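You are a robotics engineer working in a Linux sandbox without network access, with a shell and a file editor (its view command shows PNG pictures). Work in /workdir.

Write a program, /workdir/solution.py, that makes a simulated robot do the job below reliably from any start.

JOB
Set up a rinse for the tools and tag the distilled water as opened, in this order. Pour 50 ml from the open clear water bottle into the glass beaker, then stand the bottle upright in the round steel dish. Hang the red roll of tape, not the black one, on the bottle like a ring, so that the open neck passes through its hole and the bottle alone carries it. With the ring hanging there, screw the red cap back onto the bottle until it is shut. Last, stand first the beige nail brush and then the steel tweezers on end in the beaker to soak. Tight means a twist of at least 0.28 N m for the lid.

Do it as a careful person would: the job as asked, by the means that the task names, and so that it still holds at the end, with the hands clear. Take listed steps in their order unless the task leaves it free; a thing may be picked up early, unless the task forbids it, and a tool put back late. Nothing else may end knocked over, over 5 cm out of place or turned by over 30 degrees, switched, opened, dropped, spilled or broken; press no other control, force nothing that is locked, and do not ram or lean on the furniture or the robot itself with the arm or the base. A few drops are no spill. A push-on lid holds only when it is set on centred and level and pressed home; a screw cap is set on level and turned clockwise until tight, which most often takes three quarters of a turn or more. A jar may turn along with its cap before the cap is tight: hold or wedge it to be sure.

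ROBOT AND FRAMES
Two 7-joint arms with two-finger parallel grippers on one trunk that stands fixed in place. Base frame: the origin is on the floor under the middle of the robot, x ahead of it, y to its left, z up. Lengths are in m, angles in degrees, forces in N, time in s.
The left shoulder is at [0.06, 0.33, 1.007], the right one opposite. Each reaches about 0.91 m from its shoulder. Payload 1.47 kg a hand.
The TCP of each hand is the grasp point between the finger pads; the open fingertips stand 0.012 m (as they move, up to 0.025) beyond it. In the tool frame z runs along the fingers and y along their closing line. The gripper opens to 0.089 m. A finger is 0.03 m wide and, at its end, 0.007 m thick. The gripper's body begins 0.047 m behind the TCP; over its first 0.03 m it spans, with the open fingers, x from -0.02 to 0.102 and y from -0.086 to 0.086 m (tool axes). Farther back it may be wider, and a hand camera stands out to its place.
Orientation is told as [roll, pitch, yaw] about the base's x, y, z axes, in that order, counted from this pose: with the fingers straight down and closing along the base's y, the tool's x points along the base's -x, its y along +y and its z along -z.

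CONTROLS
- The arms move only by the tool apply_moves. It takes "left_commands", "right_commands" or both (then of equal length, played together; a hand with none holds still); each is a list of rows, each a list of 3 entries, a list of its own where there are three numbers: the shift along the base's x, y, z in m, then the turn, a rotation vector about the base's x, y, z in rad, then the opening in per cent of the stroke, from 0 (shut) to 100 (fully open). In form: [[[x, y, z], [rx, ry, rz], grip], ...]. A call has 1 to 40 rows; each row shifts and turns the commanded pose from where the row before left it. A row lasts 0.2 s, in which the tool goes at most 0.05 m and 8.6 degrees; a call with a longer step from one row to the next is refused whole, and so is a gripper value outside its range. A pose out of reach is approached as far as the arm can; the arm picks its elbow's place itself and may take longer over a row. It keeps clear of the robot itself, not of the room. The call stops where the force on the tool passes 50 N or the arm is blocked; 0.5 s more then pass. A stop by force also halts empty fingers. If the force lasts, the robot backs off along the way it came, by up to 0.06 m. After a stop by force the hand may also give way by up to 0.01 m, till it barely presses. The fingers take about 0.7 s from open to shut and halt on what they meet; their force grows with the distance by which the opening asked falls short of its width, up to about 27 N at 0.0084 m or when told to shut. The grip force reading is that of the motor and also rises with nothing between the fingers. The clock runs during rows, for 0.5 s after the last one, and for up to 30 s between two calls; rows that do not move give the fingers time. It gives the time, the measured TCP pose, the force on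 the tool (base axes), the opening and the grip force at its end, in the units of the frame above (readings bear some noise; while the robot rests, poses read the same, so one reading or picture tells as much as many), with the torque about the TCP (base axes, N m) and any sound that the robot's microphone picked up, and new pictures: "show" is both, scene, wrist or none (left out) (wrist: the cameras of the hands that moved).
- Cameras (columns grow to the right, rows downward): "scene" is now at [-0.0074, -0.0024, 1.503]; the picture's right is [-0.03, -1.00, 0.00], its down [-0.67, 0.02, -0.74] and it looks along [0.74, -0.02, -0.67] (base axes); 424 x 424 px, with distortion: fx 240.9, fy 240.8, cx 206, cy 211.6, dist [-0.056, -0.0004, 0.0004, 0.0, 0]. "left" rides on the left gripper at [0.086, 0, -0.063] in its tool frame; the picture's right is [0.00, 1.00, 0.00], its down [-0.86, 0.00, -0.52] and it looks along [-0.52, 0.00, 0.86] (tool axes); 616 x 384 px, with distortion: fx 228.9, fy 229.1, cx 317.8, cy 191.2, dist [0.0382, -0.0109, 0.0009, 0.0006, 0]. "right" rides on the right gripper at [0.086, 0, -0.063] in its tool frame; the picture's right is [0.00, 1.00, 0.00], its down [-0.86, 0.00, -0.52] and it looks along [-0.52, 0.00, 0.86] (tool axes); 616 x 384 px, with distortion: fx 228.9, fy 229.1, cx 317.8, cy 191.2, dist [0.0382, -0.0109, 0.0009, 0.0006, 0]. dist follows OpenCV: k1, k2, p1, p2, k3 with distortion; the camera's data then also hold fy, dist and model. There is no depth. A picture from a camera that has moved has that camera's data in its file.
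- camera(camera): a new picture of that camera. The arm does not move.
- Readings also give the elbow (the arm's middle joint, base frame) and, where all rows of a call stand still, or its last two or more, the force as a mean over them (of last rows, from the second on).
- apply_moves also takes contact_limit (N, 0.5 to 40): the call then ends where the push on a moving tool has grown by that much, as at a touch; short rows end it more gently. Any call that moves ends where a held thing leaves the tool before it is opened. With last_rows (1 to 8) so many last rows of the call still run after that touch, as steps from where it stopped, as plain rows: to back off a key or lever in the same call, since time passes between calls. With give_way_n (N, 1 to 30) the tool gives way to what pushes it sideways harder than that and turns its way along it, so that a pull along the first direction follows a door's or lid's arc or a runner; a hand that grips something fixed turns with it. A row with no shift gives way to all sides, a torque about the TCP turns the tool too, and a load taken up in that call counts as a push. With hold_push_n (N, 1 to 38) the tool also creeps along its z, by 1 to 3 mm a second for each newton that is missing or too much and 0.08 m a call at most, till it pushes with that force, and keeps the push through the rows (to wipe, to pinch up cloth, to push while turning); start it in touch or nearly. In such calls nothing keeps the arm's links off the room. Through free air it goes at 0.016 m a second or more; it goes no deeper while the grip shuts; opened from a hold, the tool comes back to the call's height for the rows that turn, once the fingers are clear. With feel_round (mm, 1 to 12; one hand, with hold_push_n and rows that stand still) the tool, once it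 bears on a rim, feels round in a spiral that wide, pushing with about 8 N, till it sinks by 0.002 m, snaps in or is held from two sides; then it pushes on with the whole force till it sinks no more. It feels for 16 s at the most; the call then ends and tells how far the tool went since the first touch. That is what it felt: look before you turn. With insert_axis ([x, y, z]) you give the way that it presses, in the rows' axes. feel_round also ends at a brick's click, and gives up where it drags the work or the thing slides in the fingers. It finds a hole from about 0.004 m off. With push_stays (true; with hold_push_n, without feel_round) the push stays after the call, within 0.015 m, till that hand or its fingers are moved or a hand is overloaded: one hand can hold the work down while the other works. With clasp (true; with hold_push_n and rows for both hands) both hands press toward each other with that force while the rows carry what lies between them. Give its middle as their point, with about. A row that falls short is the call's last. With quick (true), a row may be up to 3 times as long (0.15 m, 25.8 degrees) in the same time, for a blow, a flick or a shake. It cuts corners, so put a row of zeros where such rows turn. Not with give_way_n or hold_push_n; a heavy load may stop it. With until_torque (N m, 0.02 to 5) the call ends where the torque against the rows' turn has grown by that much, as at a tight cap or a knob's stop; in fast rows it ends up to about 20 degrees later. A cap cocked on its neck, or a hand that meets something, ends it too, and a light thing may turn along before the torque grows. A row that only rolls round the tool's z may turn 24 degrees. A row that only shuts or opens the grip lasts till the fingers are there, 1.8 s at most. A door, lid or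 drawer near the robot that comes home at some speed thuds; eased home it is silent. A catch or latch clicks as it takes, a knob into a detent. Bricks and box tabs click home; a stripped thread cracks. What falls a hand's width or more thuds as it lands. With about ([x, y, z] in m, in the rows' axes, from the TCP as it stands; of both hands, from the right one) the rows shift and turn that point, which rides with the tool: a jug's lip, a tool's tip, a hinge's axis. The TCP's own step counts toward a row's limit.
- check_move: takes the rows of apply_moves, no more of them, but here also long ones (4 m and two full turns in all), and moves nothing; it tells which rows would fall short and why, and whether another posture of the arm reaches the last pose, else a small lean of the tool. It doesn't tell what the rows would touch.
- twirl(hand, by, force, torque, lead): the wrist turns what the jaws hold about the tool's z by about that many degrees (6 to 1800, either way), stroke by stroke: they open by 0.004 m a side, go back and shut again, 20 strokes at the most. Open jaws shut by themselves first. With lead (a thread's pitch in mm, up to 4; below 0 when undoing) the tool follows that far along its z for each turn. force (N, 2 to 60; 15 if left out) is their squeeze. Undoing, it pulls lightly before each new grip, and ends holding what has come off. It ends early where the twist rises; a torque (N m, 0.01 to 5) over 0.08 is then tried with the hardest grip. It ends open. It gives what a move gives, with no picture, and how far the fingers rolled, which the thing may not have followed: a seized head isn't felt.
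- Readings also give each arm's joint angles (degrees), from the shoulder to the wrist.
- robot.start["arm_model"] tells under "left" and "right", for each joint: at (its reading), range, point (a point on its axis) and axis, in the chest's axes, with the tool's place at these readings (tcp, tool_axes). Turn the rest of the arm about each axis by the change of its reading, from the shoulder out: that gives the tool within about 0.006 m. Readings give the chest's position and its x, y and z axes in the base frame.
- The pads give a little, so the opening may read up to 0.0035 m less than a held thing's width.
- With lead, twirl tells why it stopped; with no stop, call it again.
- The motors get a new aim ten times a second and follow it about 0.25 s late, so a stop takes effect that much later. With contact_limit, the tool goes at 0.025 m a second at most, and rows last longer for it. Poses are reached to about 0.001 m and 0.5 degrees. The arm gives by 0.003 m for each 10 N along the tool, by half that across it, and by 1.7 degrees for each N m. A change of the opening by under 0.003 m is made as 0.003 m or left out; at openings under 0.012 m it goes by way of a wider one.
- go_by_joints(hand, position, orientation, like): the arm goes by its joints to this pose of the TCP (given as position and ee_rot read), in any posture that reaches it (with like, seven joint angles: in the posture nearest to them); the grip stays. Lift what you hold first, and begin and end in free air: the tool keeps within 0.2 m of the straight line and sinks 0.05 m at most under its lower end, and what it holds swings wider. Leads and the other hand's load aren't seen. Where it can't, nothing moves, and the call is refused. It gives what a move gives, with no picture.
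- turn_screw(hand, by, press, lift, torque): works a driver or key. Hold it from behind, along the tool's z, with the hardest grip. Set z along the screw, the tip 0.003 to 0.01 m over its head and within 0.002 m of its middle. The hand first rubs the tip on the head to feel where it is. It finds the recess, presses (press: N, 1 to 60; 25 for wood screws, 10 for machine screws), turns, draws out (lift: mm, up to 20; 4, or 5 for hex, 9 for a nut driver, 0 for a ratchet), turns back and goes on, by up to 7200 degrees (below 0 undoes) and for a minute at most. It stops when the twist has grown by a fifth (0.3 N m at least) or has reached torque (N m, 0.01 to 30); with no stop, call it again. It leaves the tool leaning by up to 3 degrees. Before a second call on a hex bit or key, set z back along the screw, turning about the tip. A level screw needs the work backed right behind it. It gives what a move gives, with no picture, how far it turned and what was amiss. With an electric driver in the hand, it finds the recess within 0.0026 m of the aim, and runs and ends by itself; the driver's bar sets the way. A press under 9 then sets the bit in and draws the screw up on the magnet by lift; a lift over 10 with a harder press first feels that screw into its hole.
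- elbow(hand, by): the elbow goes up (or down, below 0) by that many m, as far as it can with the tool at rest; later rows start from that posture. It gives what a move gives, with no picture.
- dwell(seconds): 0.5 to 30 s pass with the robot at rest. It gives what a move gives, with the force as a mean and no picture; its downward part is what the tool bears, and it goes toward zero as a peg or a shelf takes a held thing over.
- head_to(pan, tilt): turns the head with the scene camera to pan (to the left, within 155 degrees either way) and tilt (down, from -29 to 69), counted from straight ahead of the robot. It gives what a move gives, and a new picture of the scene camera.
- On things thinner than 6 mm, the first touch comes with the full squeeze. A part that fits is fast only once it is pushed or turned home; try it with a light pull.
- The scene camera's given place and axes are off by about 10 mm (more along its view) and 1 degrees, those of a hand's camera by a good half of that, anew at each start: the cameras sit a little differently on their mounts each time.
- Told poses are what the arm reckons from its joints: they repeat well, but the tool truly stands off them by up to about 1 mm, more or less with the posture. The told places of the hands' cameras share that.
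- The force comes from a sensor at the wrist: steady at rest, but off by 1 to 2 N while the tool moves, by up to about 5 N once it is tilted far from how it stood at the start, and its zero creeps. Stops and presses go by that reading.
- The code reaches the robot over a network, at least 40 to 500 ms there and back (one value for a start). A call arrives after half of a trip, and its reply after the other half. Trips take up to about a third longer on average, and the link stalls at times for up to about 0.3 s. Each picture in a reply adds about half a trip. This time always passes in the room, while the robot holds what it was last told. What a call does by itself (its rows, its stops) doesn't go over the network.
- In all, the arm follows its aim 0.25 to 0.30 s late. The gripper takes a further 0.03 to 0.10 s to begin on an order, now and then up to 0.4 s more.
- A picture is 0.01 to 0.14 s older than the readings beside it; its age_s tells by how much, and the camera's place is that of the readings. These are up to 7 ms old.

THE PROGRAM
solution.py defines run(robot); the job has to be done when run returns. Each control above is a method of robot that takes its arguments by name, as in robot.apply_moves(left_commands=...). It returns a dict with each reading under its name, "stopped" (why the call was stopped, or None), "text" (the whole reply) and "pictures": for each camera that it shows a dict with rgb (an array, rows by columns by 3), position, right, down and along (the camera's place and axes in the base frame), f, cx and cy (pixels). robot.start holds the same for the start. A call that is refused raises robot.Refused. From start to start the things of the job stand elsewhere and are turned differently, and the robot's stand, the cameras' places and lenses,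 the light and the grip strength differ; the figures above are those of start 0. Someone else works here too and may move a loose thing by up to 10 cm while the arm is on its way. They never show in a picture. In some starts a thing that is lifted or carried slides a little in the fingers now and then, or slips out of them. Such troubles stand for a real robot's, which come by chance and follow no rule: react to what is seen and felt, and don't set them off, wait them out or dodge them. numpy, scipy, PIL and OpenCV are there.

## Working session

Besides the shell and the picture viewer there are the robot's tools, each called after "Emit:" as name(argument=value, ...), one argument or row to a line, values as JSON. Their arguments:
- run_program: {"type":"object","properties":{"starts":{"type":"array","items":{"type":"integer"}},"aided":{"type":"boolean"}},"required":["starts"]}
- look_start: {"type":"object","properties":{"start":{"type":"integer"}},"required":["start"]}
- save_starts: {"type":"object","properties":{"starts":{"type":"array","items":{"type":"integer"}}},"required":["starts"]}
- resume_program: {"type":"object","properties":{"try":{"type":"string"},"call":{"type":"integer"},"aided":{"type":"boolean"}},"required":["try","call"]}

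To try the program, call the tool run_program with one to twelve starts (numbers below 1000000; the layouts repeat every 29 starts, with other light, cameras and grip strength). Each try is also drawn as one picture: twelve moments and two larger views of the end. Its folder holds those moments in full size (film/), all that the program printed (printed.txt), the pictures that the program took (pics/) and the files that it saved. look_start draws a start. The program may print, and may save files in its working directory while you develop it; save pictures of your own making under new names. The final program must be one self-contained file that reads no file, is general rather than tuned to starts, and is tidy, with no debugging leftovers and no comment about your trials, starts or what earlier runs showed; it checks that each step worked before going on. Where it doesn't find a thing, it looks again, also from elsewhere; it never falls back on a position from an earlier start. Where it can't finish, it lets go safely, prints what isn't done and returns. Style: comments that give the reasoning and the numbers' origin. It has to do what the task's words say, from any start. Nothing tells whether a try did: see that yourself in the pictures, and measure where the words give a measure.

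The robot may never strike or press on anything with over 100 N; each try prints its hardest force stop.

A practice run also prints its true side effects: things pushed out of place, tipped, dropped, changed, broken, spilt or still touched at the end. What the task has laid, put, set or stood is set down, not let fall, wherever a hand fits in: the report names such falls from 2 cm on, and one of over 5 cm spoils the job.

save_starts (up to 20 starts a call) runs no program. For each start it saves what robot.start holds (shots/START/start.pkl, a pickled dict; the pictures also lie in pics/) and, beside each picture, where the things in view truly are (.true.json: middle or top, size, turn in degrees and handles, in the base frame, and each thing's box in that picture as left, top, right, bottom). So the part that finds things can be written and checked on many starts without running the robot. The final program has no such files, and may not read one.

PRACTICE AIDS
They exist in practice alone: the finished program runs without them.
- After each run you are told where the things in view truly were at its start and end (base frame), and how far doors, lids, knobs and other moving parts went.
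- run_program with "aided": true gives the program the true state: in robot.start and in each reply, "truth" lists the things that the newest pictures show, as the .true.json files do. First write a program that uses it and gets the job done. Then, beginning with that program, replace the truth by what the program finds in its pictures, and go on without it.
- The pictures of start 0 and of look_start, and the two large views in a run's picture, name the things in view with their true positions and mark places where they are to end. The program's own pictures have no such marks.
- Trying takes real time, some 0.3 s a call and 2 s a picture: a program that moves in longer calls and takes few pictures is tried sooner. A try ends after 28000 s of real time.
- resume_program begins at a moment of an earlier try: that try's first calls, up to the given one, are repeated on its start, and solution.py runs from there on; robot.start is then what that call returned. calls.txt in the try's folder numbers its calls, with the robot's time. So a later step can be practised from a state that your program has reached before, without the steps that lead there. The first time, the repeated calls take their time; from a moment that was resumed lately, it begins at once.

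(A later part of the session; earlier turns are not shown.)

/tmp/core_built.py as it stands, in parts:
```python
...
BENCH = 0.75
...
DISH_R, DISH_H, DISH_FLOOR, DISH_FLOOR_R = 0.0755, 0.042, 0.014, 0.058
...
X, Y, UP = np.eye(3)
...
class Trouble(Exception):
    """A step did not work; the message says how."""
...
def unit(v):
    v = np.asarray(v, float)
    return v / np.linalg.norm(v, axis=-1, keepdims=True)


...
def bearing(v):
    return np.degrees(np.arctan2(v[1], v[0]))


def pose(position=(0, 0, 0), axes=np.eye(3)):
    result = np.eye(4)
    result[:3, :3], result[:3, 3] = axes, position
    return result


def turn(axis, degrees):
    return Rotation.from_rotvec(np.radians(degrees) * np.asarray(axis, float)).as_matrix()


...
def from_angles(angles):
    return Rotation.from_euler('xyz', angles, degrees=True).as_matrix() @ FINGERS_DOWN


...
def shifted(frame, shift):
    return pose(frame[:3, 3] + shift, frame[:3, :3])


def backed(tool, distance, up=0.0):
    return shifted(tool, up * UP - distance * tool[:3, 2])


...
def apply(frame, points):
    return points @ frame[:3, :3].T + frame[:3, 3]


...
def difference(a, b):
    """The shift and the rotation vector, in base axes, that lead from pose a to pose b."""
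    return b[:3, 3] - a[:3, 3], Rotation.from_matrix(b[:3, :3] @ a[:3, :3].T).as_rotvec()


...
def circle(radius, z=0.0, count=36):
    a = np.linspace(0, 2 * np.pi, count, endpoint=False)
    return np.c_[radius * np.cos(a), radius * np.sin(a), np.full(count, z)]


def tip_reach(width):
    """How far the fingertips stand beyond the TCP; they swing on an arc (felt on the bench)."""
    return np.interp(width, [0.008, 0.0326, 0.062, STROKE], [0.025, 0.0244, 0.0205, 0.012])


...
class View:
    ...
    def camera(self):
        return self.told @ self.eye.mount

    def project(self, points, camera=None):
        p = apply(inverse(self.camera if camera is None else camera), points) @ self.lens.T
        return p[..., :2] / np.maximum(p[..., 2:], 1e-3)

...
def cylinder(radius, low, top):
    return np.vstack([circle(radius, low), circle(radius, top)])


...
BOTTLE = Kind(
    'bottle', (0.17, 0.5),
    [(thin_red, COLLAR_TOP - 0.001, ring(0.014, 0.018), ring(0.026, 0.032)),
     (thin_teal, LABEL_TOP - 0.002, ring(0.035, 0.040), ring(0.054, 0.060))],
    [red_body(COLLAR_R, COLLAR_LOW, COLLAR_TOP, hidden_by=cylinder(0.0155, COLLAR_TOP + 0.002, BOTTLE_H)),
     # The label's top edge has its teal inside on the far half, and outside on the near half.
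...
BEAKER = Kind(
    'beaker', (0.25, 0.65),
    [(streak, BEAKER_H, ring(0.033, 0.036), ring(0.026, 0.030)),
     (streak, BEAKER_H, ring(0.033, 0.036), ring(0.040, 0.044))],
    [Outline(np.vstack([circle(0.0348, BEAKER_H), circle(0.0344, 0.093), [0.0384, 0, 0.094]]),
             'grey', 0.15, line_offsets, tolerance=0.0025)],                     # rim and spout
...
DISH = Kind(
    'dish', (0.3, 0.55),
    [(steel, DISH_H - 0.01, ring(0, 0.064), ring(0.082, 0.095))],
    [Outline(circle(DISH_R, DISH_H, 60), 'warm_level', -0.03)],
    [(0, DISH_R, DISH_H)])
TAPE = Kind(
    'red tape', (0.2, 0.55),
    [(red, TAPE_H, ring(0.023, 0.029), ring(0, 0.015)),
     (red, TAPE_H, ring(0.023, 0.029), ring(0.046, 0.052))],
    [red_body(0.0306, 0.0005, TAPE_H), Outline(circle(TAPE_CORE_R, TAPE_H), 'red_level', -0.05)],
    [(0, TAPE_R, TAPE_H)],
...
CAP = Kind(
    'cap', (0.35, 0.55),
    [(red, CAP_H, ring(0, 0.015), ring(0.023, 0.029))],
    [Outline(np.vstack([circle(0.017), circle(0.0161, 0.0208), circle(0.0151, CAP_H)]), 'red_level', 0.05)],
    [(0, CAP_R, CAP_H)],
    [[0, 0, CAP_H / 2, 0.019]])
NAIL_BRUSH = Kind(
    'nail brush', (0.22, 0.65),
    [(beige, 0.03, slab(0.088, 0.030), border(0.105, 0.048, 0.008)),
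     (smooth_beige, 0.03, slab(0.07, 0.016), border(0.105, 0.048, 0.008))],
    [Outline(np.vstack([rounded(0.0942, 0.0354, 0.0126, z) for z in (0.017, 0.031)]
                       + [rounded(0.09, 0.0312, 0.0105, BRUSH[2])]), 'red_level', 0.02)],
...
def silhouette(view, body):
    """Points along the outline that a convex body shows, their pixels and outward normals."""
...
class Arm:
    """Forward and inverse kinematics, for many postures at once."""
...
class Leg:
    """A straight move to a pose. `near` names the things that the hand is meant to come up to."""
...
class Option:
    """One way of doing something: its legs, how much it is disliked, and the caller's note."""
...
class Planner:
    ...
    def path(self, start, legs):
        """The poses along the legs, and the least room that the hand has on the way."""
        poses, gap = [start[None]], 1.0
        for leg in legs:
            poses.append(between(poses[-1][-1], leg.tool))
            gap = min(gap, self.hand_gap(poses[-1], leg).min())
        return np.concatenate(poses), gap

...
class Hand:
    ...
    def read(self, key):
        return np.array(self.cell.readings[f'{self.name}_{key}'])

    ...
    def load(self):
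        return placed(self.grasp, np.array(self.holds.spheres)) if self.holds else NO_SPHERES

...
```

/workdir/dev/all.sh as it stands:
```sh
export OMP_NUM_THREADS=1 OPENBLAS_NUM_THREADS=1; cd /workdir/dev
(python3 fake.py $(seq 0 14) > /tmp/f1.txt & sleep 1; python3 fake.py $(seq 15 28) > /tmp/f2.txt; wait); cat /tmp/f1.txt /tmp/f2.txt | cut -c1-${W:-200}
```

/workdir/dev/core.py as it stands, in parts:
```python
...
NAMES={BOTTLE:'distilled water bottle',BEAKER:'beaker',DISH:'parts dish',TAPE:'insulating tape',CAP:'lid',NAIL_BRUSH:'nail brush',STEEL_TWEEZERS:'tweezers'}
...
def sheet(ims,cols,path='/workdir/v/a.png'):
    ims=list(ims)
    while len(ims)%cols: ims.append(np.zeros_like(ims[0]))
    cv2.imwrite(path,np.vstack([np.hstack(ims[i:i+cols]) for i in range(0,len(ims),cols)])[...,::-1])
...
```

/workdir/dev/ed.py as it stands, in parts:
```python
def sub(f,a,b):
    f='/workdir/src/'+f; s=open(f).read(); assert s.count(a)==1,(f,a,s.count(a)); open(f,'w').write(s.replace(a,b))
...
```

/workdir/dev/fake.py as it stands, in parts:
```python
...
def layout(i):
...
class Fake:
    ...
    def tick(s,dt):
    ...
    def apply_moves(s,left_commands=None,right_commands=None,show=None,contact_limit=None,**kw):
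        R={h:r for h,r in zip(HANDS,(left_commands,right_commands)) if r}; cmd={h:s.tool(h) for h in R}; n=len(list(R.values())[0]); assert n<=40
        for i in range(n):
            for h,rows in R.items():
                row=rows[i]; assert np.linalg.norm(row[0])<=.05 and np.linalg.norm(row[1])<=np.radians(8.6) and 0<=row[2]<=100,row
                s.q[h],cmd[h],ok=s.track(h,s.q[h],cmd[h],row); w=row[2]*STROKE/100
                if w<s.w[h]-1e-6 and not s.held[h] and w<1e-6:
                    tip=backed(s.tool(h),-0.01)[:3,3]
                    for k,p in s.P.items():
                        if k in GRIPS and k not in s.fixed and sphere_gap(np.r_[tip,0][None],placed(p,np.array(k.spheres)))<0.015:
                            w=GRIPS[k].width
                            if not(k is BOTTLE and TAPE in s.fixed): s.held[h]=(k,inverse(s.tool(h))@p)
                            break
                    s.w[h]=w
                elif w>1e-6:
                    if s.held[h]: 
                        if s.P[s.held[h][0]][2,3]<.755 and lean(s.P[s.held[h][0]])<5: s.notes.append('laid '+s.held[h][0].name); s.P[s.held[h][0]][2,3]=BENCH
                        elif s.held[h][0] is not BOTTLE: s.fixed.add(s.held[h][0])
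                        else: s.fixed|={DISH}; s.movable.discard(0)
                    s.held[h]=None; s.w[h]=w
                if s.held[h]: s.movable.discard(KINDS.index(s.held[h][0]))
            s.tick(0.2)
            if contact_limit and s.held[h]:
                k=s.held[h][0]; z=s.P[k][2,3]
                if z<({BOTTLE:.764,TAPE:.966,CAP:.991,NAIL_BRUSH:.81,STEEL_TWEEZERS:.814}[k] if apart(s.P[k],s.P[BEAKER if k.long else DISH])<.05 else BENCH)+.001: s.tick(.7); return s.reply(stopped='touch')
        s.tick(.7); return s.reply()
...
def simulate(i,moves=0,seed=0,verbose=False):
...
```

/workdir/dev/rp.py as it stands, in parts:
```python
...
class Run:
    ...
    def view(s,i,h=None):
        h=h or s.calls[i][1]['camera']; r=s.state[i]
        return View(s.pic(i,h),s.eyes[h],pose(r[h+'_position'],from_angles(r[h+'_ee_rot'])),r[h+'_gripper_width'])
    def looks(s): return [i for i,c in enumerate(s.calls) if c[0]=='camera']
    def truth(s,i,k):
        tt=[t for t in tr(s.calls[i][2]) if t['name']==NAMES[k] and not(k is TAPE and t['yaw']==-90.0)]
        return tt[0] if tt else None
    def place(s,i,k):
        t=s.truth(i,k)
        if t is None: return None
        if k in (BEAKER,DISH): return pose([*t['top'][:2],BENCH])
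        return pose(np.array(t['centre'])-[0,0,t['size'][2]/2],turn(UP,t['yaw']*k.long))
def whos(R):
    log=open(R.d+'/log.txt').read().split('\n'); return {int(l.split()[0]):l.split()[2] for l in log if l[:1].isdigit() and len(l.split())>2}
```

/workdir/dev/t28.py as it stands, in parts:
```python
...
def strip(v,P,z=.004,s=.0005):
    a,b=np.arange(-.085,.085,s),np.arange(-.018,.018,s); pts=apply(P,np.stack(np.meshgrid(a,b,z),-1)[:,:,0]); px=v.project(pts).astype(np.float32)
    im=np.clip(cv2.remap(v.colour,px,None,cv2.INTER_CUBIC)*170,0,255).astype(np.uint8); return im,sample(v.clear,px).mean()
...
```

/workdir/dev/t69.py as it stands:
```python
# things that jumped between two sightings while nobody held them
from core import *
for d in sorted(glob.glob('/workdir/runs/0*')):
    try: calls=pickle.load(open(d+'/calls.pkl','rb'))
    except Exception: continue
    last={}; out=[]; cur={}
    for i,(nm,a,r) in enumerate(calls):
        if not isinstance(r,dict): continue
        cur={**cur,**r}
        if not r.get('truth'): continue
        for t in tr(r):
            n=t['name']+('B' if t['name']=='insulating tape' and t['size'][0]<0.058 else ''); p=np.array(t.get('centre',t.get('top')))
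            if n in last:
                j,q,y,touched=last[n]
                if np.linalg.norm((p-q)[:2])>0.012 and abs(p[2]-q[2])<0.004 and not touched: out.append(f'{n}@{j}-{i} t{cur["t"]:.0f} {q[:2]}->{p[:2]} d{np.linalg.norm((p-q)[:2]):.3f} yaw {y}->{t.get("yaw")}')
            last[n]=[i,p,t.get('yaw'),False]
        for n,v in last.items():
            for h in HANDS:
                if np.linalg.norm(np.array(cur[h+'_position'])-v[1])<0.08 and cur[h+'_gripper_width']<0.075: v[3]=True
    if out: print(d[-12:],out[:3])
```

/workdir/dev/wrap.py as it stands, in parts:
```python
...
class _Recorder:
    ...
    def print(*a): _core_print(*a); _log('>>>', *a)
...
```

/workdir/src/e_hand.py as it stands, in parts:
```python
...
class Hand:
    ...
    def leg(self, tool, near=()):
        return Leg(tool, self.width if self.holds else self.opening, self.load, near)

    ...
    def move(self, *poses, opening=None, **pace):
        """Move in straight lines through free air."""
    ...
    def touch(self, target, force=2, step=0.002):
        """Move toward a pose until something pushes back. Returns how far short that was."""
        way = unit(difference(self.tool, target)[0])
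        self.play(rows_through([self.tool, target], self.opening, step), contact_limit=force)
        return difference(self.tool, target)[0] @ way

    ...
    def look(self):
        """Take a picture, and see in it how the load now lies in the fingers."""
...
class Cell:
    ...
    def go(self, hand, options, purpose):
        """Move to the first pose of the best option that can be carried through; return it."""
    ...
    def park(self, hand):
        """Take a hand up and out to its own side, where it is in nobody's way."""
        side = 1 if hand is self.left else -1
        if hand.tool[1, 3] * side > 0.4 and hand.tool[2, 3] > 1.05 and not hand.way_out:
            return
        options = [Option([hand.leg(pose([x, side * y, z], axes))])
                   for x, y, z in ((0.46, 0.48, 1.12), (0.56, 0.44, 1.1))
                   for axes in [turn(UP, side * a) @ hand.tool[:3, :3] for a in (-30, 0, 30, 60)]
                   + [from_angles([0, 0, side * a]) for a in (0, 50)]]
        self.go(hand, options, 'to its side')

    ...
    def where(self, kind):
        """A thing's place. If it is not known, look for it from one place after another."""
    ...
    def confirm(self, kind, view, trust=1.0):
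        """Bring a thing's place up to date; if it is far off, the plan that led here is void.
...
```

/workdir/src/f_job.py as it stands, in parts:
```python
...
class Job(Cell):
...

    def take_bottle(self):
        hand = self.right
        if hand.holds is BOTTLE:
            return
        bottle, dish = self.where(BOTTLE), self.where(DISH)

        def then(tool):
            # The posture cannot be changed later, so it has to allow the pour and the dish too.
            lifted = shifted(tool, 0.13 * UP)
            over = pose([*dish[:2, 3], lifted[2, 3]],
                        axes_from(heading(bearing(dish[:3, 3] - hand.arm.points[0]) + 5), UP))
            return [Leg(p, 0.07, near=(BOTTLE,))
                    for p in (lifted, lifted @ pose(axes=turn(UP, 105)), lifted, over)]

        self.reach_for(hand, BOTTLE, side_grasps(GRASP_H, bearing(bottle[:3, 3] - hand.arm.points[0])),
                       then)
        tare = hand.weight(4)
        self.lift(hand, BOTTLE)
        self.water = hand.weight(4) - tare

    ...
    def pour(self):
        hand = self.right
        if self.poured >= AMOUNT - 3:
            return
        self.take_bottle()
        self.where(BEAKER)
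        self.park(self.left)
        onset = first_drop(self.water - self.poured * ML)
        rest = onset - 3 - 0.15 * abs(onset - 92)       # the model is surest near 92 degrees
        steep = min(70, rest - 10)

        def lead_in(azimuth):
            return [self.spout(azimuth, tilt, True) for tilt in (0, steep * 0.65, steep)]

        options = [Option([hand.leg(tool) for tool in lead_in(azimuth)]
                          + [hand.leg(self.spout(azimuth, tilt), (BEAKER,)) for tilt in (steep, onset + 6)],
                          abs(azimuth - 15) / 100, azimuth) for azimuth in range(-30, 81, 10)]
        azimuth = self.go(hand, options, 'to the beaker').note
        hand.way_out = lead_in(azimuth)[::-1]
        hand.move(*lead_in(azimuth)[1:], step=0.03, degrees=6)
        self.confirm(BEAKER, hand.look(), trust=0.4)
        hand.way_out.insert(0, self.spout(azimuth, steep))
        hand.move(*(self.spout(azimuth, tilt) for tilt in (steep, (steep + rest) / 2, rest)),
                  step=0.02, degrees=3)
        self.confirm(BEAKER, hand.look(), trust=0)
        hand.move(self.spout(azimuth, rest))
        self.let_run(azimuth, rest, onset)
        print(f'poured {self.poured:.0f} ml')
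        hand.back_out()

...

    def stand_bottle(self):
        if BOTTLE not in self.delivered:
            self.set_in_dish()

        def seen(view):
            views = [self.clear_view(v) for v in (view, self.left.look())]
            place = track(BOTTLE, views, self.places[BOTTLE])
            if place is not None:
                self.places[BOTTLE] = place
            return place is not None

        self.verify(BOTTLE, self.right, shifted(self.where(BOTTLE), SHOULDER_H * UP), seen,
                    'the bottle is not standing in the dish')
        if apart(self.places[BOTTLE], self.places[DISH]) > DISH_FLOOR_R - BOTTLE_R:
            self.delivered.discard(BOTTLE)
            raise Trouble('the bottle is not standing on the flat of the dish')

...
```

```bash
cd /workdir/dev; export OMP_NUM_THREADS=1 OPENBLAS_NUM_THREADS=1; python3 - <<'E'
s=open('t69.py').read()
s=s.replace("n=t['name']+('B' if t['name']=='insulating tape' and t['size'][0]<0.058 else '');","n=t['name']\n            if n not in NAMES.values() or (n=='insulating tape' and t['yaw']==-90.0): continue\n           ")
s=s.replace("if out: print(d[-12:],out[:3])","if out: print(d[-12:],out[:2])")
open('t69.py','w').write(s)
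E
python3 t69.py | cut -c1-220 | head -30
```

```text
010_start109 ['beaker@39-40 t72 [ 0.55 -0.28]->[ 0.51 -0.23] d0.062 yaw -51.0->-51.0']
012_start206 ['nail brush@138-139 t224 [ 0.69 -0.51]->[ 0.65 -0.46] d0.059 yaw 111.0->112.0']
013_start212 ['tweezers@170-171 t289 [ 0.61 -0.5 ]->[ 0.6  -0.55] d0.052 yaw 120.0->121.0']
017_start215 ['nail brush@9-10 t24 [ 0.53 -0.09]->[ 0.59 -0.08] d0.069 yaw 72.0->82.0']
017_start218 ['insulating tape@53-54 t108 [0.54 0.63]->[0.61 0.6 ] d0.083 yaw 53.0->55.0']
017_start219 ['nail brush@9-10 t26 [ 0.62 -0.46]->[ 0.67 -0.49] d0.057 yaw 40.0->38.0', 'nail brush@11-12 t28 [ 0.67 -0.49]->[ 0.69 -0.5 ] d0.029 yaw 38.0->36.0']
018_start220 ['beaker@188-189 t309 [ 0.79 -0.1 ]->[ 0.73 -0.22] d0.136 yaw 123.0->94.0', 'beaker@191-192 t311 [ 0.73 -0.22]->[ 0.73 -0.02] d0.205 yaw 94.0->94.0']
019_start229 ['tweezers@193-194 t313 [ 0.6  -0.37]->[ 0.6  -0.43] d0.063 yaw -56.0->-56.0']
019_start245 ['insulating tape@94-95 t143 [0.58 0.34]->[0.65 0.33] d0.070 yaw -79.0->-91.0']
```

```bash
cd /workdir/dev; export OMP_NUM_THREADS=1 OPENBLAS_NUM_THREADS=1; cat > sm.sh <<'E'
# compact summary of a fake batch: counts of notes, and the first trouble of each failure
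W=3000 sh all.sh > /tmp/all.txt; echo "laid: $(grep -o "'laid [a-z ]*'" /tmp/all.txt | sort | uniq -c | tr -s ' \n' ' ')  noway-but-done: $(grep "'done'\]" /tmp/all.txt | grep -c 'no free')"; grep -v "'done'\]" /tmp/all.txt | sed -E "s/ cpu.*\] \[/ /" | python3 -c "
import sys,re
for l in sys.stdin: print('   FAIL',l.split()[0],list(dict.fromkeys(re.findall(r': ([^\x27]*)',l)))[:4])"
E
D=nai,twe S=1 sh sm.sh;  D=nai,twe S=2 sh sm.sh; D=cap,red S=1 sh sm.sh
```

```text
laid:  1 'laid bottle' 4 'laid nail brush' 16 'laid tweezers'   noway-but-done: 0
   FAIL 22 ['the nail brush slipped out of the fingers', 'the tweezers slipped out of the fingers', 'the right hand has no free way to the tweezers', 'stand the tweezers in the beaker']
laid:  1 'laid bottle' 2 'laid nail brush' 8 'laid tweezers'   noway-but-done: 0
laid:  1 'laid bottle' 6 'laid cap' 2 'laid red tape' 1 'laid tweezers'   noway-but-done: 0
   FAIL 0 ['the red tape slipped out of the fingers', 'the left hand has no free way to the red tape', 'hang the red tape on the bottle; screw the cap on; stand the nail brush in the beaker; stand the tweezers in the beaker']
   FAIL 2 ['the red tape slipped out of the fingers', 'the left hand has no free way to the red tape', 'hang the red tape on the bottle; screw the cap on; stand the nail brush in the beaker; stand the tweezers in the beaker']
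   FAIL 9 ['the red tape slipped out of the fingers', 'the left hand has no free way to the red tape', 'hang the red tape on the bottle; screw the cap on; stand the nail brush in the beaker; stand the tweezers in the beaker']
   FAIL 16 ['the red tape slipped out of the fingers', 'the cap slipped out of the fingers', 'the left hand has no free way to the cap', 'screw the cap on; stand the nail brush in the beaker; stand the tweezers in the beaker']
```

```bash
cd /workdir/dev; export OMP_NUM_THREADS=1 OPENBLAS_NUM_THREADS=1; cat > t70.py <<'E'
import fake
from fake import *
L=[];R=[]
for i in range(29):
    P,e=layout(i); st=pickle.load(open(f'/workdir/shots/{i}/start.pkl','rb')); d=P[DISH][:2,3]
    L.append(np.linalg.norm(d-Arm(st,'left').points[0][:2])); R.append(np.linalg.norm(d-Arm(st,'right').points[0][:2]))
print(np.sort(L).round(3)[-8:].tolist(),np.sort(R).round(3)[-8:].tolist())
lay=fake.layout
for x,y in [(.68,.33),(.69,.33),(.70,.33),(.71,.33),(.67,.17),(.685,.17),(.66,.08),(.6,.40),(.6,.42),(.6,.44),(.6,.46),(.66,.36),(.66,.39)]:
    def l2(i):
        P,e=lay(i); P[DISH]=pose([x,y,BENCH]); P[TAPE]=pose([.55,.6,BENCH]); P[CAP]=pose([.53,.25,BENCH]); return P,e
    fake.layout=l2; print(x,y,'L %.3f R %.3f'%(np.hypot(x-.06,y-.33),np.hypot(x-.06,y+.33)),end=' '); simulate(3)
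E
R=0 python3 t70.py | cut -c1-170
```

```text
[0.615, 0.615, 0.615, 0.615, 0.615, 0.615, 0.626, 0.626] [0.818, 0.818, 0.831, 0.843, 0.852, 0.852, 0.869, 0.886]
0.68 0.33 L 0.620 R 0.906 3 cpu 39 t 161 calls 83 swings 0 ml 0 ['laid bottle', 'laid bottle', 'laid bottle', 'laid bottle', 'laid bottle', 'laid bottle', 'laid bottle'] 
0.69 0.33 L 0.630 R 0.912 3 cpu 40 t 161 calls 83 swings 0 ml 0 ['laid bottle', 'laid bottle', 'laid bottle', 'laid bottle', 'laid bottle', 'laid bottle', 'laid bottle'] 
0.7 0.33 L 0.640 R 0.919 3 cpu 33 t 161 calls 83 swings 0 ml 0 ['laid bottle', 'laid bottle', 'laid bottle', 'laid bottle', 'laid bottle', 'laid bottle', 'laid bottle'] [
0.71 0.33 L 0.650 R 0.926 3 cpu 35 t 161 calls 83 swings 0 ml 0 ['laid bottle', 'laid bottle', 'laid bottle', 'laid bottle', 'laid bottle', 'laid bottle', 'laid bottle'] 
0.67 0.17 L 0.631 R 0.789 3 cpu 6 t 275 calls 131 swings 0 ml 52 [] ['done']
0.685 0.17 L 0.645 R 0.800 3 cpu 5 t 275 calls 131 swings 0 ml 52 [] ['done']
0.66 0.08 L 0.650 R 0.727 3 cpu 23 t 190 calls 116 swings 0 ml 52 ['laid cap', 'laid cap', 'laid cap'] ['screw the cap on: the left hand has no free way to the neck', 'sc
0.6 0.4 L 0.545 R 0.908 3 cpu 31 t 161 calls 83 swings 0 ml 0 ['laid bottle', 'laid bottle', 'laid bottle', 'laid bottle', 'laid bottle', 'laid bottle', 'laid bottle'] ['
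0.6 0.42 L 0.547 R 0.924 3 cpu 32 t 161 calls 83 swings 0 ml 0 ['laid bottle', 'laid bottle', 'laid bottle', 'laid bottle', 'laid bottle', 'laid bottle', 'laid bottle'] [
0.6 0.44 L 0.551 R 0.940 3 cpu 38 t 161 calls 83 swings 0 ml 0 ['laid bottle', 'laid bottle', 'laid bottle', 'laid bottle', 'laid bottle', 'laid bottle', 'laid bottle'] [
0.6 0.46 L 0.555 R 0.957 3 cpu 36 t 161 calls 83 swings 0 ml 0 ['laid bottle', 'laid bottle', 'laid bottle', 'laid bottle', 'laid bottle', 'laid bottle', 'laid bottle'] [
0.66 0.36 L 0.601 R 0.914 3 cpu 34 t 161 calls 83 swings 0 ml 0 ['laid bottle', 'laid bottle', 'laid bottle', 'laid bottle', 'laid bottle', 'laid bottle', 'laid bottle'] 
0.66 0.39 L 0.603 R 0.937 3 cpu 31 t 161 calls 83 swings 0 ml 0 ['laid bottle', 'laid bottle', 'laid bottle', 'laid bottle', 'laid bottle', 'laid bottle', 'laid bottle'] 
```

```bash
cd /workdir/dev; export OMP_NUM_THREADS=1 OPENBLAS_NUM_THREADS=1; cat > /tmp/e1.py <<'E'
import sys; sys.path.insert(0,'/workdir/dev')
from ed import *
sub('e_hand.py','''+ [from_angles([0, 0, side * a]) for a in (0, 50)]]''','''+ [from_angles([0, 0, side * a]) for a in (0, 50) if hand.holds is not BOTTLE]]''')
sub('f_job.py','''    def take_bottle(self):
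''','''    def within_reach(self, dish):
        """The nearest place in which the right hand can stand the bottle and the left one cap it.

        The distances from the shoulders are 2.5 cm less than the arms' models allow for that.
        """
        for hand, reach in ((self.right, 0.875), (self.left, 0.62)):
            out = (dish[:3, 3] - hand.arm.points[0]) * [1, 1, 0]
            dish = shifted(dish, -unit(out) * max(np.linalg.norm(out) - reach, 0))
        return dish

    def draw_dish_near(self):
        """If the dish is out of reach, the left hand hooks its shut fingers in and draws it back."""
        hand, dish = self.left, self.where(DISH)
        pull = difference(dish, self.within_reach(dish))[0]
        if np.linalg.norm(pull) < 0.018:
            return
        with suppress(NoWay):
            self.park(self.right)
        options = []
        for yaw, pitch in product(range(0, 360, 30), (0, 20, -20)):
            tips = pose(dish[:3, 3] + (DISH_FLOOR + 0.012) * UP, from_angles([0, pitch, yaw]))
            tool = shifted(backed(tips, tip_reach(0)), 0.025 * unit(pull))
            end = shifted(tool, pull + 0.027 * unit(pull))       # they meet the wall 0.052 from its middle
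            options.append(Option([Leg(backed(tool, 0.09), 0)] + [
                Leg(p, 0, near=(DISH,)) for p in (tool, end, shifted(end, 0.08 * UP - 0.02 * unit(pull)))],
                abs(pitch) / 50))
        over, down, end, out = (leg.tool for leg in self.go(hand, options, 'to the dish').legs)
        self.confirm(DISH, hand.look())
        hand.way_out = [over]
        if hand.touch(down, step=0.005) > 0.004:
            raise Trouble('the fingers met something on their way into the dish')
        hand.way_out = [out]
        hand.move(end, step=0.008)
        self.places[DISH] = shifted(dish, pull)

    def take_bottle(self):
''')
sub('f_job.py','''        bottle, dish = self.where(BOTTLE), self.where(DISH)
''','''        bottle, dish = self.where(BOTTLE), self.within_reach(self.where(DISH))
''')
sub('f_job.py','''        self.take_bottle()
        self.where(DISH)
''','''        self.take_bottle()
        self.draw_dish_near()
''')
E
python3 /tmp/e1.py; python3 - <<'E'
s=open('/workdir/dev/fake.py').read()
s=s.replace('''            s.tick(0.2)
''','''            s.tick(0.2); d=(backed(s.tool('left'),-.025)[:3,3]-s.P[DISH][:3,3])
            if s.w['left']==0 and d[2]<.04 and .052<np.hypot(*d[:2])<.07: s.P[DISH]=shifted(s.P[DISH],unit(d*[1,1,0])*(np.hypot(*d[:2])-.052)); s.notes+=['laid dish']*('laid dish' not in s.notes)
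''')
open('/workdir/dev/fake.py','w').write(s)
s=open('t70.py').read().replace("[(.68,.33),(.69,.33),(.70,.33),(.71,.33),(.67,.17),(.685,.17),(.66,.08),(.6,.40),(.6,.42),(.6,.44),(.6,.46),(.66,.36),(.66,.39)]","[(.665,.33),(.68,.33),(.76,.33),(.69,.17),(.76,.17),(.66,.08),(.6,.385),(.6,.46),(.74,.42)]"); open('t70.py','w').write(s)
E
R=0 python3 t70.py | cut -c1-170;  R=4 S=1 sh sm.sh; R=4 S=2 sh sm.sh
```

```text
[0.615, 0.615, 0.615, 0.615, 0.615, 0.615, 0.626, 0.626] [0.818, 0.818, 0.831, 0.843, 0.852, 0.852, 0.869, 0.886]
0.665 0.33 L 0.605 R 0.895 3 cpu 6 t 300 calls 137 swings 0 ml 52 ['laid dish'] ['done']
0.68 0.33 L 0.620 R 0.906 3 cpu 6 t 300 calls 137 swings 0 ml 52 ['laid dish'] ['done']
0.76 0.33 L 0.700 R 0.962 3 cpu 6 t 295 calls 137 swings 0 ml 52 ['laid dish'] ['done']
0.69 0.17 L 0.650 R 0.804 3 cpu 6 t 294 calls 137 swings 0 ml 52 ['laid dish'] ['done']
0.76 0.17 L 0.718 R 0.860 3 cpu 9 t 298 calls 137 swings 0 ml 52 ['laid dish'] ['done']
0.66 0.08 L 0.650 R 0.727 3 cpu 7 t 296 calls 137 swings 0 ml 52 ['laid dish'] ['done']
0.6 0.385 L 0.543 R 0.896 3 cpu 7 t 302 calls 138 swings 0 ml 52 ['laid dish'] ['done']
0.6 0.46 L 0.555 R 0.957 3 cpu 9 t 302 calls 140 swings 2 ml 52 ['laid dish'] ['done']
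0.74 0.42 L 0.686 R 1.012 3 cpu 7 t 302 calls 137 swings 0 ml 52 ['laid dish'] ['done']
laid:  6 'laid dish' 1 'laid nail brush' 4 'laid tweezers'   noway-but-done: 0
laid:  1 'laid bottle' 1 'laid cap' 8 'laid dish' 1 'laid nail brush' 2 'laid red tape' 2 'laid tweezers'   noway-but-done: 1
```

```bash
cd /workdir/dev; export OMP_NUM_THREADS=1 OPENBLAS_NUM_THREADS=1; cat > t71.py <<'E'
from rp import *
ims=[]
for d in sys.argv[1:]:
    R=Run(d); W=whos(R); log=open(R.d+'/log.txt').read()
    i=[i for i in R.looks() if '_stand2' in W.get(i,'') and 'stand_bottle' not in W[i]][-1]
    v=R.view(i); b=[R.place(j,BEAKER) for j in range(i,0,-1) if isinstance(R.calls[j][2],dict) and R.calls[j][2].get('truth') and R.truth(j,BEAKER)][0]
    uv=v.project(apply(b,cylinder(.036,0,.05))); c=(uv.min(0)+uv.max(0))/2; s=450/(np.ptp(uv,axis=0).max()*1.15)
    M=np.array([[s,0,225-s*c[0]],[0,s,225-s*c[1]]]); im=cv2.warpAffine(v.rgb,M,(450,450),flags=cv2.INTER_CUBIC)
    im=np.clip((im.astype(float)-im.mean())*2+128,0,255).astype(np.uint8)
    e=unit((v.camera[:3,3]-b[:3,3])*[1,1,0])
    for ml,col in ((0,(255,255,0)),(25,(0,0,255)),(50,(0,255,0)),(75,(0,0,255))):
        for a in (-25,25,155,205):
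            q=v.project(apply(b,(turn(UP,a)@e*.0335+UP*(.004+ml*1e-6/(np.pi*.0335**2)))[None]))[0]; cv2.circle(im,tuple((q@M[:,:2].T+M[:,2]).astype(int)),2,col,-1)
    cv2.putText(im,d[-3:]+' '+[l for l in open(R.d+'/printed.txt') if 'poured' in l][0].strip(),(4,14),0,.5,(255,255,0)); ims.append(im)
sheet(ims,2)
E
python3 t71.py 019_start231 019_start245 019_start246 019_start247
```

```text
(no output)
```

View /workdir/v/a.png

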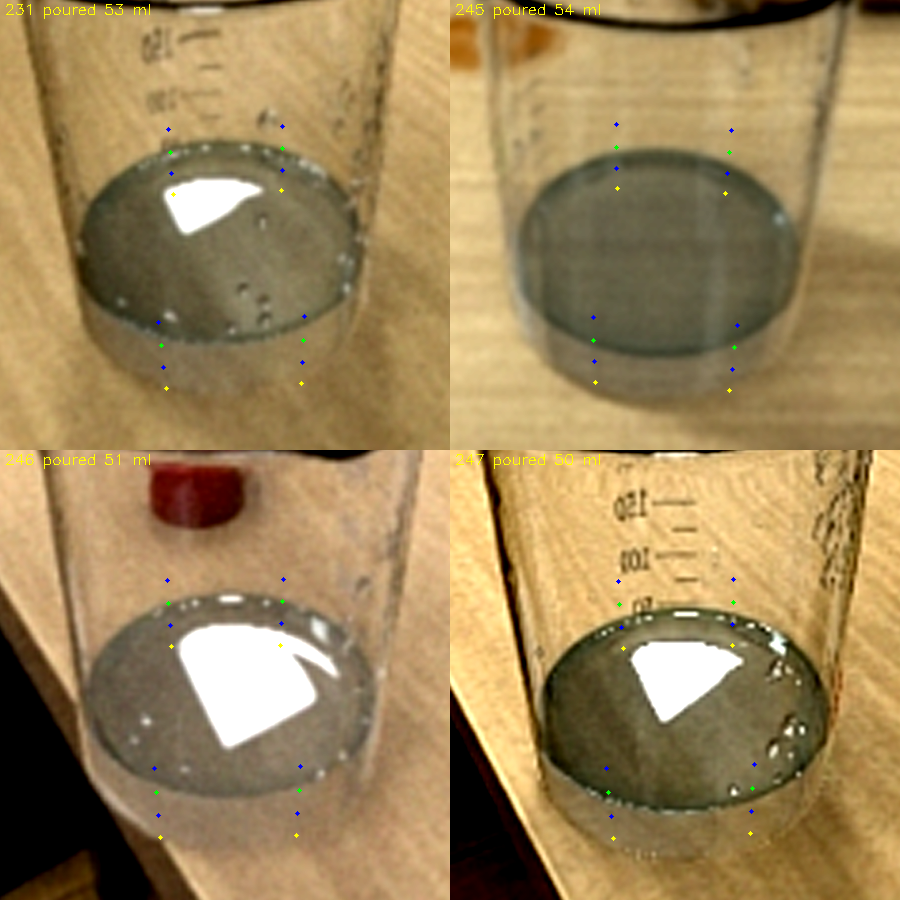

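```bash
cd /workdir/dev; export OMP_NUM_THREADS=1 OPENBLAS_NUM_THREADS=1; cat > t72.py <<'E'
from rp import *
ims=[]
for d in sys.argv[1:]:
    R=Run(d); W=whos(R)
    i=[i for i in R.looks() if '_stand2' in W.get(i,'') and 'stand_bottle' not in W[i]][-1]
    v=R.view(i); b=[R.place(j,BEAKER) for j in range(i,0,-1) if isinstance(R.calls[j][2],dict) and R.calls[j][2].get('truth') and R.truth(j,BEAKER)][0]
    e=bearing(v.camera[:3,3]-b[:3,3]); row=[]
    for base,zs,span in ((0,np.arange(30,-10,-.1),50),(180,np.arange(50,10,-.1),50)):
        a=np.radians(e+base+np.linspace(-span,span,220)); P=np.stack([np.cos(a)*.034+0*zs[:,None],np.sin(a)*.034+0*zs[:,None],zs[:,None]/1000+0*a],-1)
        im=cv2.remap(v.rgb,v.project(apply(b,P)).astype(np.float32),None,cv2.INTER_CUBIC).astype(float); im=np.clip((im-np.median(im,(0,1)))*3+128,0,255).astype(np.uint8)
        for z in range(-10,55,5):
            r=int((zs[0]-z)*10); cv2.line(im,(0,r),(12,r),(255,0,0)); cv2.putText(im,str(z),(14,r+4),0,.35,(255,0,0))
        row.append(im)
    ims.append(np.vstack(row))
sheet(ims,4)
E
python3 t72.py 019_start231 019_start245 019_start246 019_start247; V=1 python3 t60.py 019_start245 | cut -c1-200 | head -50
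```

```text
245 poured 54 ml tq 56 dt 1.2 rest 89.2 
   92.4 q -3 13 3 12 | f 25 26 30 31
   93.7 q 17 36 35 45 47 45 47 51 | f 46 52 55 61 65 65 69 70
   89.0 q 57 52 57 55 60 55 60 55 | f 63 63 63 61 61 60 58 55
```

View /workdir/v/a.png

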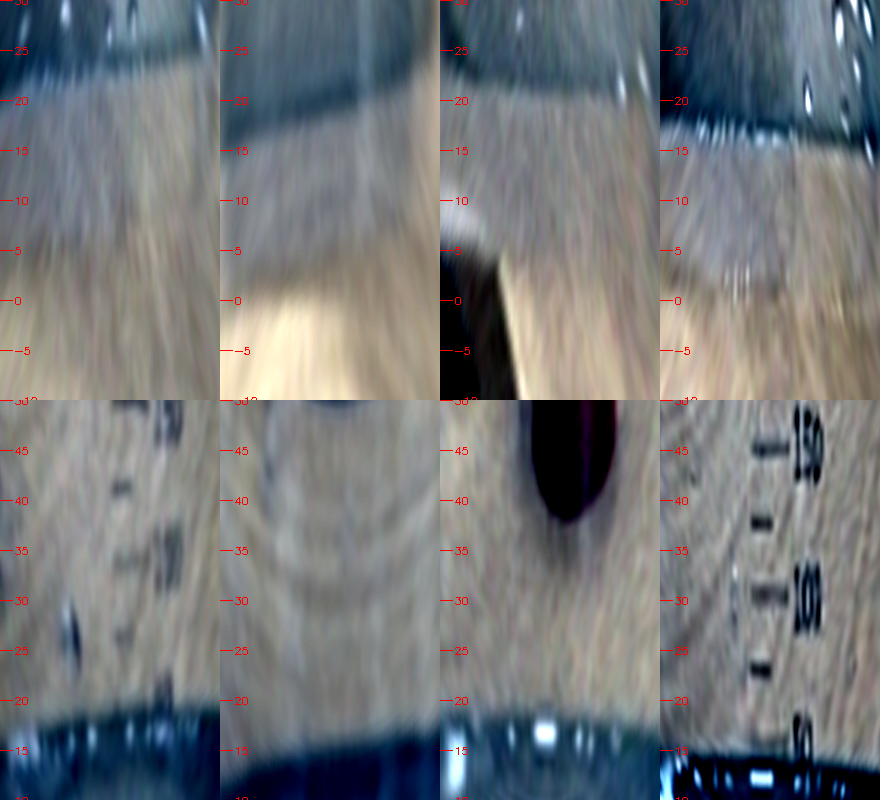

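```bash
cd /workdir/dev; export OMP_NUM_THREADS=1 OPENBLAS_NUM_THREADS=1; awk '/^217 /,/^218 /' ../runs/019_start247/log.txt | cut -c1-130 | (head -6; tail -4); awk '/^231 /,/^233 /' ../runs/019_start247/log.txt | cut -c1-130 | (head -6; tail -4); cat > t73.py <<'E'
from rp import *
R=Run('019_start247'); ims=[]
for i in (217,231,176,178):
    v=R.view(i); im=v.rgb.copy(); k=BEAKER if i>200 else NAIL_BRUSH
    if k is BEAKER:
        p=[R.place(j,k) for j in range(i,0,-1) if isinstance(R.calls[j][2],dict) and R.calls[j][2].get('truth') and R.truth(j,k)][0]; print(p[:3,3]*1000)
        for q in silhouette(v,apply(p,k.outlines[0].body))[1][::3]: cv2.circle(im,tuple(q.astype(int)),1,(0,255,0),-1)
    ims.append(cv2.resize(im,(560,350)))
sheet(ims,2)
E
python3 t73.py
```

```text
217 0.0 persist/soak_tweezers/soak/take/reach_for/look right
      TRUE tweezers (563.0,-223.0,809.0) -> (595.0,-322.0,754.0) yaw 1.0 tilt 0
      fit beaker 0.00 at (541.2,-36.4,845.0) lean 0.0 d(0.0,0.0,0.0) err (0.2,-1.4,-0.0)
      cand beaker [0.26, 0.12, 0.11]
      fit beaker 0.64 at (666.8,-77.6,845.0) lean 0.0 d(-0.5,2.9,0.0) err (125.8,-42.6,-0.0)
      fit beaker 0.64 at (666.7,-77.7,845.0) lean 0.0 d(-0.5,2.8,0.0) err (125.7,-42.7,-0.0)
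231 0.0 persist/soak_tweezers/soak/look right
      TRUE tweezers (595.0,-322.0,809.0) -> (554.0,-192.0,921.0) yaw -33.0 tilt 90
      fit beaker 0.09 at (664.3,-78.5,845.0) lean 0.0 d(-2.3,-1.9,-0.0) err (123.3,-43.5,-0.0)
      cand beaker [0.26, 0.2, 0.19]
      fit beaker 0.86 at (542.2,-36.9,845.0) lean 0.0 d(-0.3,-0.3,0.0) err (1.2,-1.9,-0.0)
      fit beaker 1.00 at (542.4,-37.2,845.0) lean 0.0 d(-0.1,-0.5,0.0) err (1.4,-2.2,-0.0)
[541. -35. 750.]
[541. -35. 750.]
```

View /workdir/v/a.png

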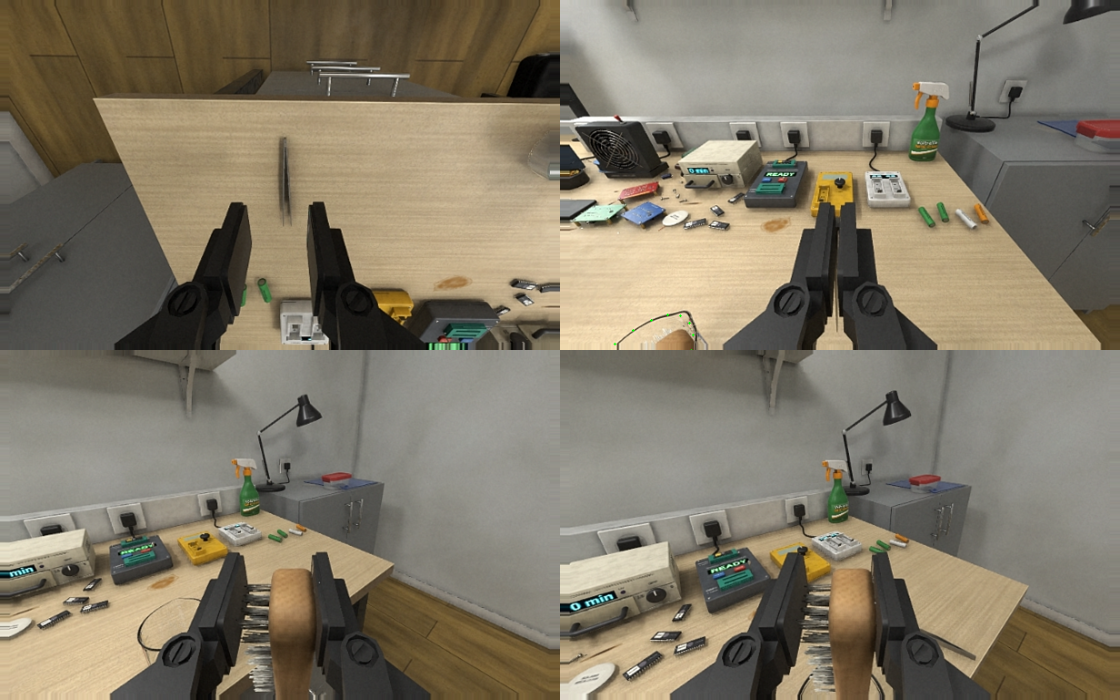

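```bash
cd /workdir/dev; export OMP_NUM_THREADS=1 OPENBLAS_NUM_THREADS=1; for r in 229 230 231 244 245 246 247; do echo $r $(grep -A12 'FORCED' ../runs/019_start$r/log.txt | grep 'TRUE nail' | head -1 | cut -c20-); awk '/FORCED/{f=1} f&&/(lift|soak)\/look/{n=$1} /^[0-9]/&&!/(lift|soak)\/look/{n=""} n&&/fit nail/{print "    ",n,$4,$(NF-2),$NF}' ../runs/019_start$r/log.txt | paste - - - | cut -c1-170; done
```

```text
229 sh (721.0,-485.0,822.0) -> (608.0,-549.0,767.0) yaw 177.0 tilt 77
     177 0.52 d(0.0,-0.0,0.0) (-1.3,0.6,-1.2)	     177 0.91 d(3.3,-1.6,-5.5) (2.0,-1.0,-6.6)	     177 0.90 d(3.7,-1.7,-6.1) (1.9,-1.0,-7.3)
     180 0.18 d(0.0,-0.0,0.0) (1.6,5.9,-2.9)	     180 0.99 d(-0.3,-4.1,3.2) (1.4,1.8,0.3)	     180 0.99 d(-0.3,-4.1,3.2) (1.3,1.7,0.4)
     182 0.71 d(-0.0,0.0,0.0) (1.9,1.5,0.6)	     182 0.94 d(-0.5,0.3,0.2) (1.4,1.8,0.8)	     182 0.95 d(-0.5,0.2,0.3) (1.4,1.7,0.8)
230 sh (586.0,-366.0,822.0) -> (705.0,-291.0,767.0) yaw 160.0 tilt 77
231 sh (605.0,-271.0,822.0) -> (551.0,-215.0,767.0) yaw 162.0 tilt 180
     168 0.32 d(-0.0,0.0,0.0) (0.5,0.7,-0.3)	     168 0.48 d(2.3,1.2,2.8) (2.8,1.9,2.5)	     168 0.55 d(6.6,-0.0,4.8) (6.5,0.9,4.5)
     171 0.15 d(0.0,-0.0,0.0) (-3.2,-1.7,3.7)	     171 0.59 d(1.7,2.0,0.7) (-1.4,0.3,4.4)	     171 0.62 d(1.6,2.1,0.0) (-1.6,0.4,3.9)
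     173 0.55 d(0.0,0.0,0.0) (-1.4,-0.6,3.8)	     173 0.55 d(-0.5,-1.6,2.7) (-1.9,-2.2,6.5)	     173 0.59 d(-0.7,-1.8,-0.4) (-2.1,-2.3,4.5)
244 sh (525.0,-89.0,822.0) -> (626.0,-130.0,767.0) yaw 117.0 tilt 77
     165 0.07 d(0.0,0.0,-0.0) (-1.5,1.2,-0.7)	     165 1.00 d(3.0,-0.4,1.6) (1.5,0.8,0.9)	     165 1.00 d(2.9,-0.3,1.7) (1.5,0.7,1.0)
     168 0.95 d(-0.0,0.0,0.0) (1.1,-0.7,-0.5)	     168 0.97 d(0.3,1.5,0.8) (1.4,0.8,0.3)	     168 0.99 d(0.0,1.1,1.3) (1.1,0.4,-0.0)
     170 0.98 d(0.0,-0.0,0.0) (1.4,0.2,0.8)	     170 1.00 d(0.5,0.4,0.3) (1.9,0.7,1.1)	     170 1.00 d(0.4,0.3,0.5) (1.8,0.5,0.9)
245 sh (585.0,-396.0,823.0) -> (606.0,-256.0,768.0) yaw -21.0 tilt 90
     176 0.19 d(0.0,0.0,-0.0) (-0.0,-0.1,-1.2)	     176 0.99 d(1.2,2.3,1.7) (1.1,2.3,0.5)	     176 0.93 d(2.6,1.9,0.5) (0.1,2.8,-0.9)
     179 0.70 d(-0.0,0.0,0.0) (2.7,-0.8,0.8)	     179 0.93 d(-0.3,2.7,1.4) (2.4,1.8,2.2)	     179 0.91 d(-0.0,3.9,-0.2) (2.7,3.3,3.3)
     181 0.98 d(0.0,-0.0,0.0) (2.0,1.7,1.3)	     181 0.97 d(0.3,0.1,0.2) (2.3,1.8,1.5)	     181 0.90 d(0.6,1.3,-1.5) (2.6,3.2,2.7)
246 sh (651.0,-320.0,822.0) -> (582.0,-41.0,767.0) yaw -38.0 tilt 0
     169 0.84 d(-0.0,-0.0,-0.0) (1.0,-0.7,-0.2)	     169 0.91 d(1.6,-2.7,1.8) (2.6,-3.4,1.6)	     169 0.97 d(-0.6,-0.4,0.5) (0.6,-1.3,0.3)
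     172 0.82 d(-0.0,0.0,-0.0) (1.7,-1.5,4.2)	     172 1.00 d(-1.1,0.9,-1.7) (0.6,-0.5,2.5)	     172 1.00 d(-1.0,0.7,-1.1) (0.7,-0.8,3.0)
     174 0.97 d(0.0,0.0,0.0) (0.5,-0.8,2.6)	     174 0.96 d(0.2,0.0,0.8) (0.7,-0.8,3.4)	     174 0.96 d(0.2,-0.1,1.0) (0.7,-0.9,3.6)
247 sh (724.0,-266.0,821.0) -> (642.0,-80.0,768.0) yaw -145.0 tilt 90
     173 0.59 d(0.0,-0.0,0.0) (-1.0,-2.8,-1.7)	     173 0.59 d(-6.1,-3.9,-7.9) (-7.1,-6.7,-9.6)	     173 0.80 d(-8.1,-5.5,-3.9) (-7.0,-6.9,-5.7)
     176 0.23 d(-0.0,-0.0,0.0) (3.4,-2.2,-7.8)	     176 0.72 d(9.3,-8.0,-4.7) (12.6,-10.3,-12.5)	     176 0.52 d(13.4,-10.9,-1.3) (16.9,-13.3,-12.0)
     178 0.73 d(-0.0,-0.0,0.0) (12.6,-10.5,-12.3)	     178 0.64 d(7.6,-5.2,-5.7) (20.2,-15.7,-18.0)	     178 0.66 d(4.9,-3.6,-1.9) (17.4,-14.1,-15.0)
```

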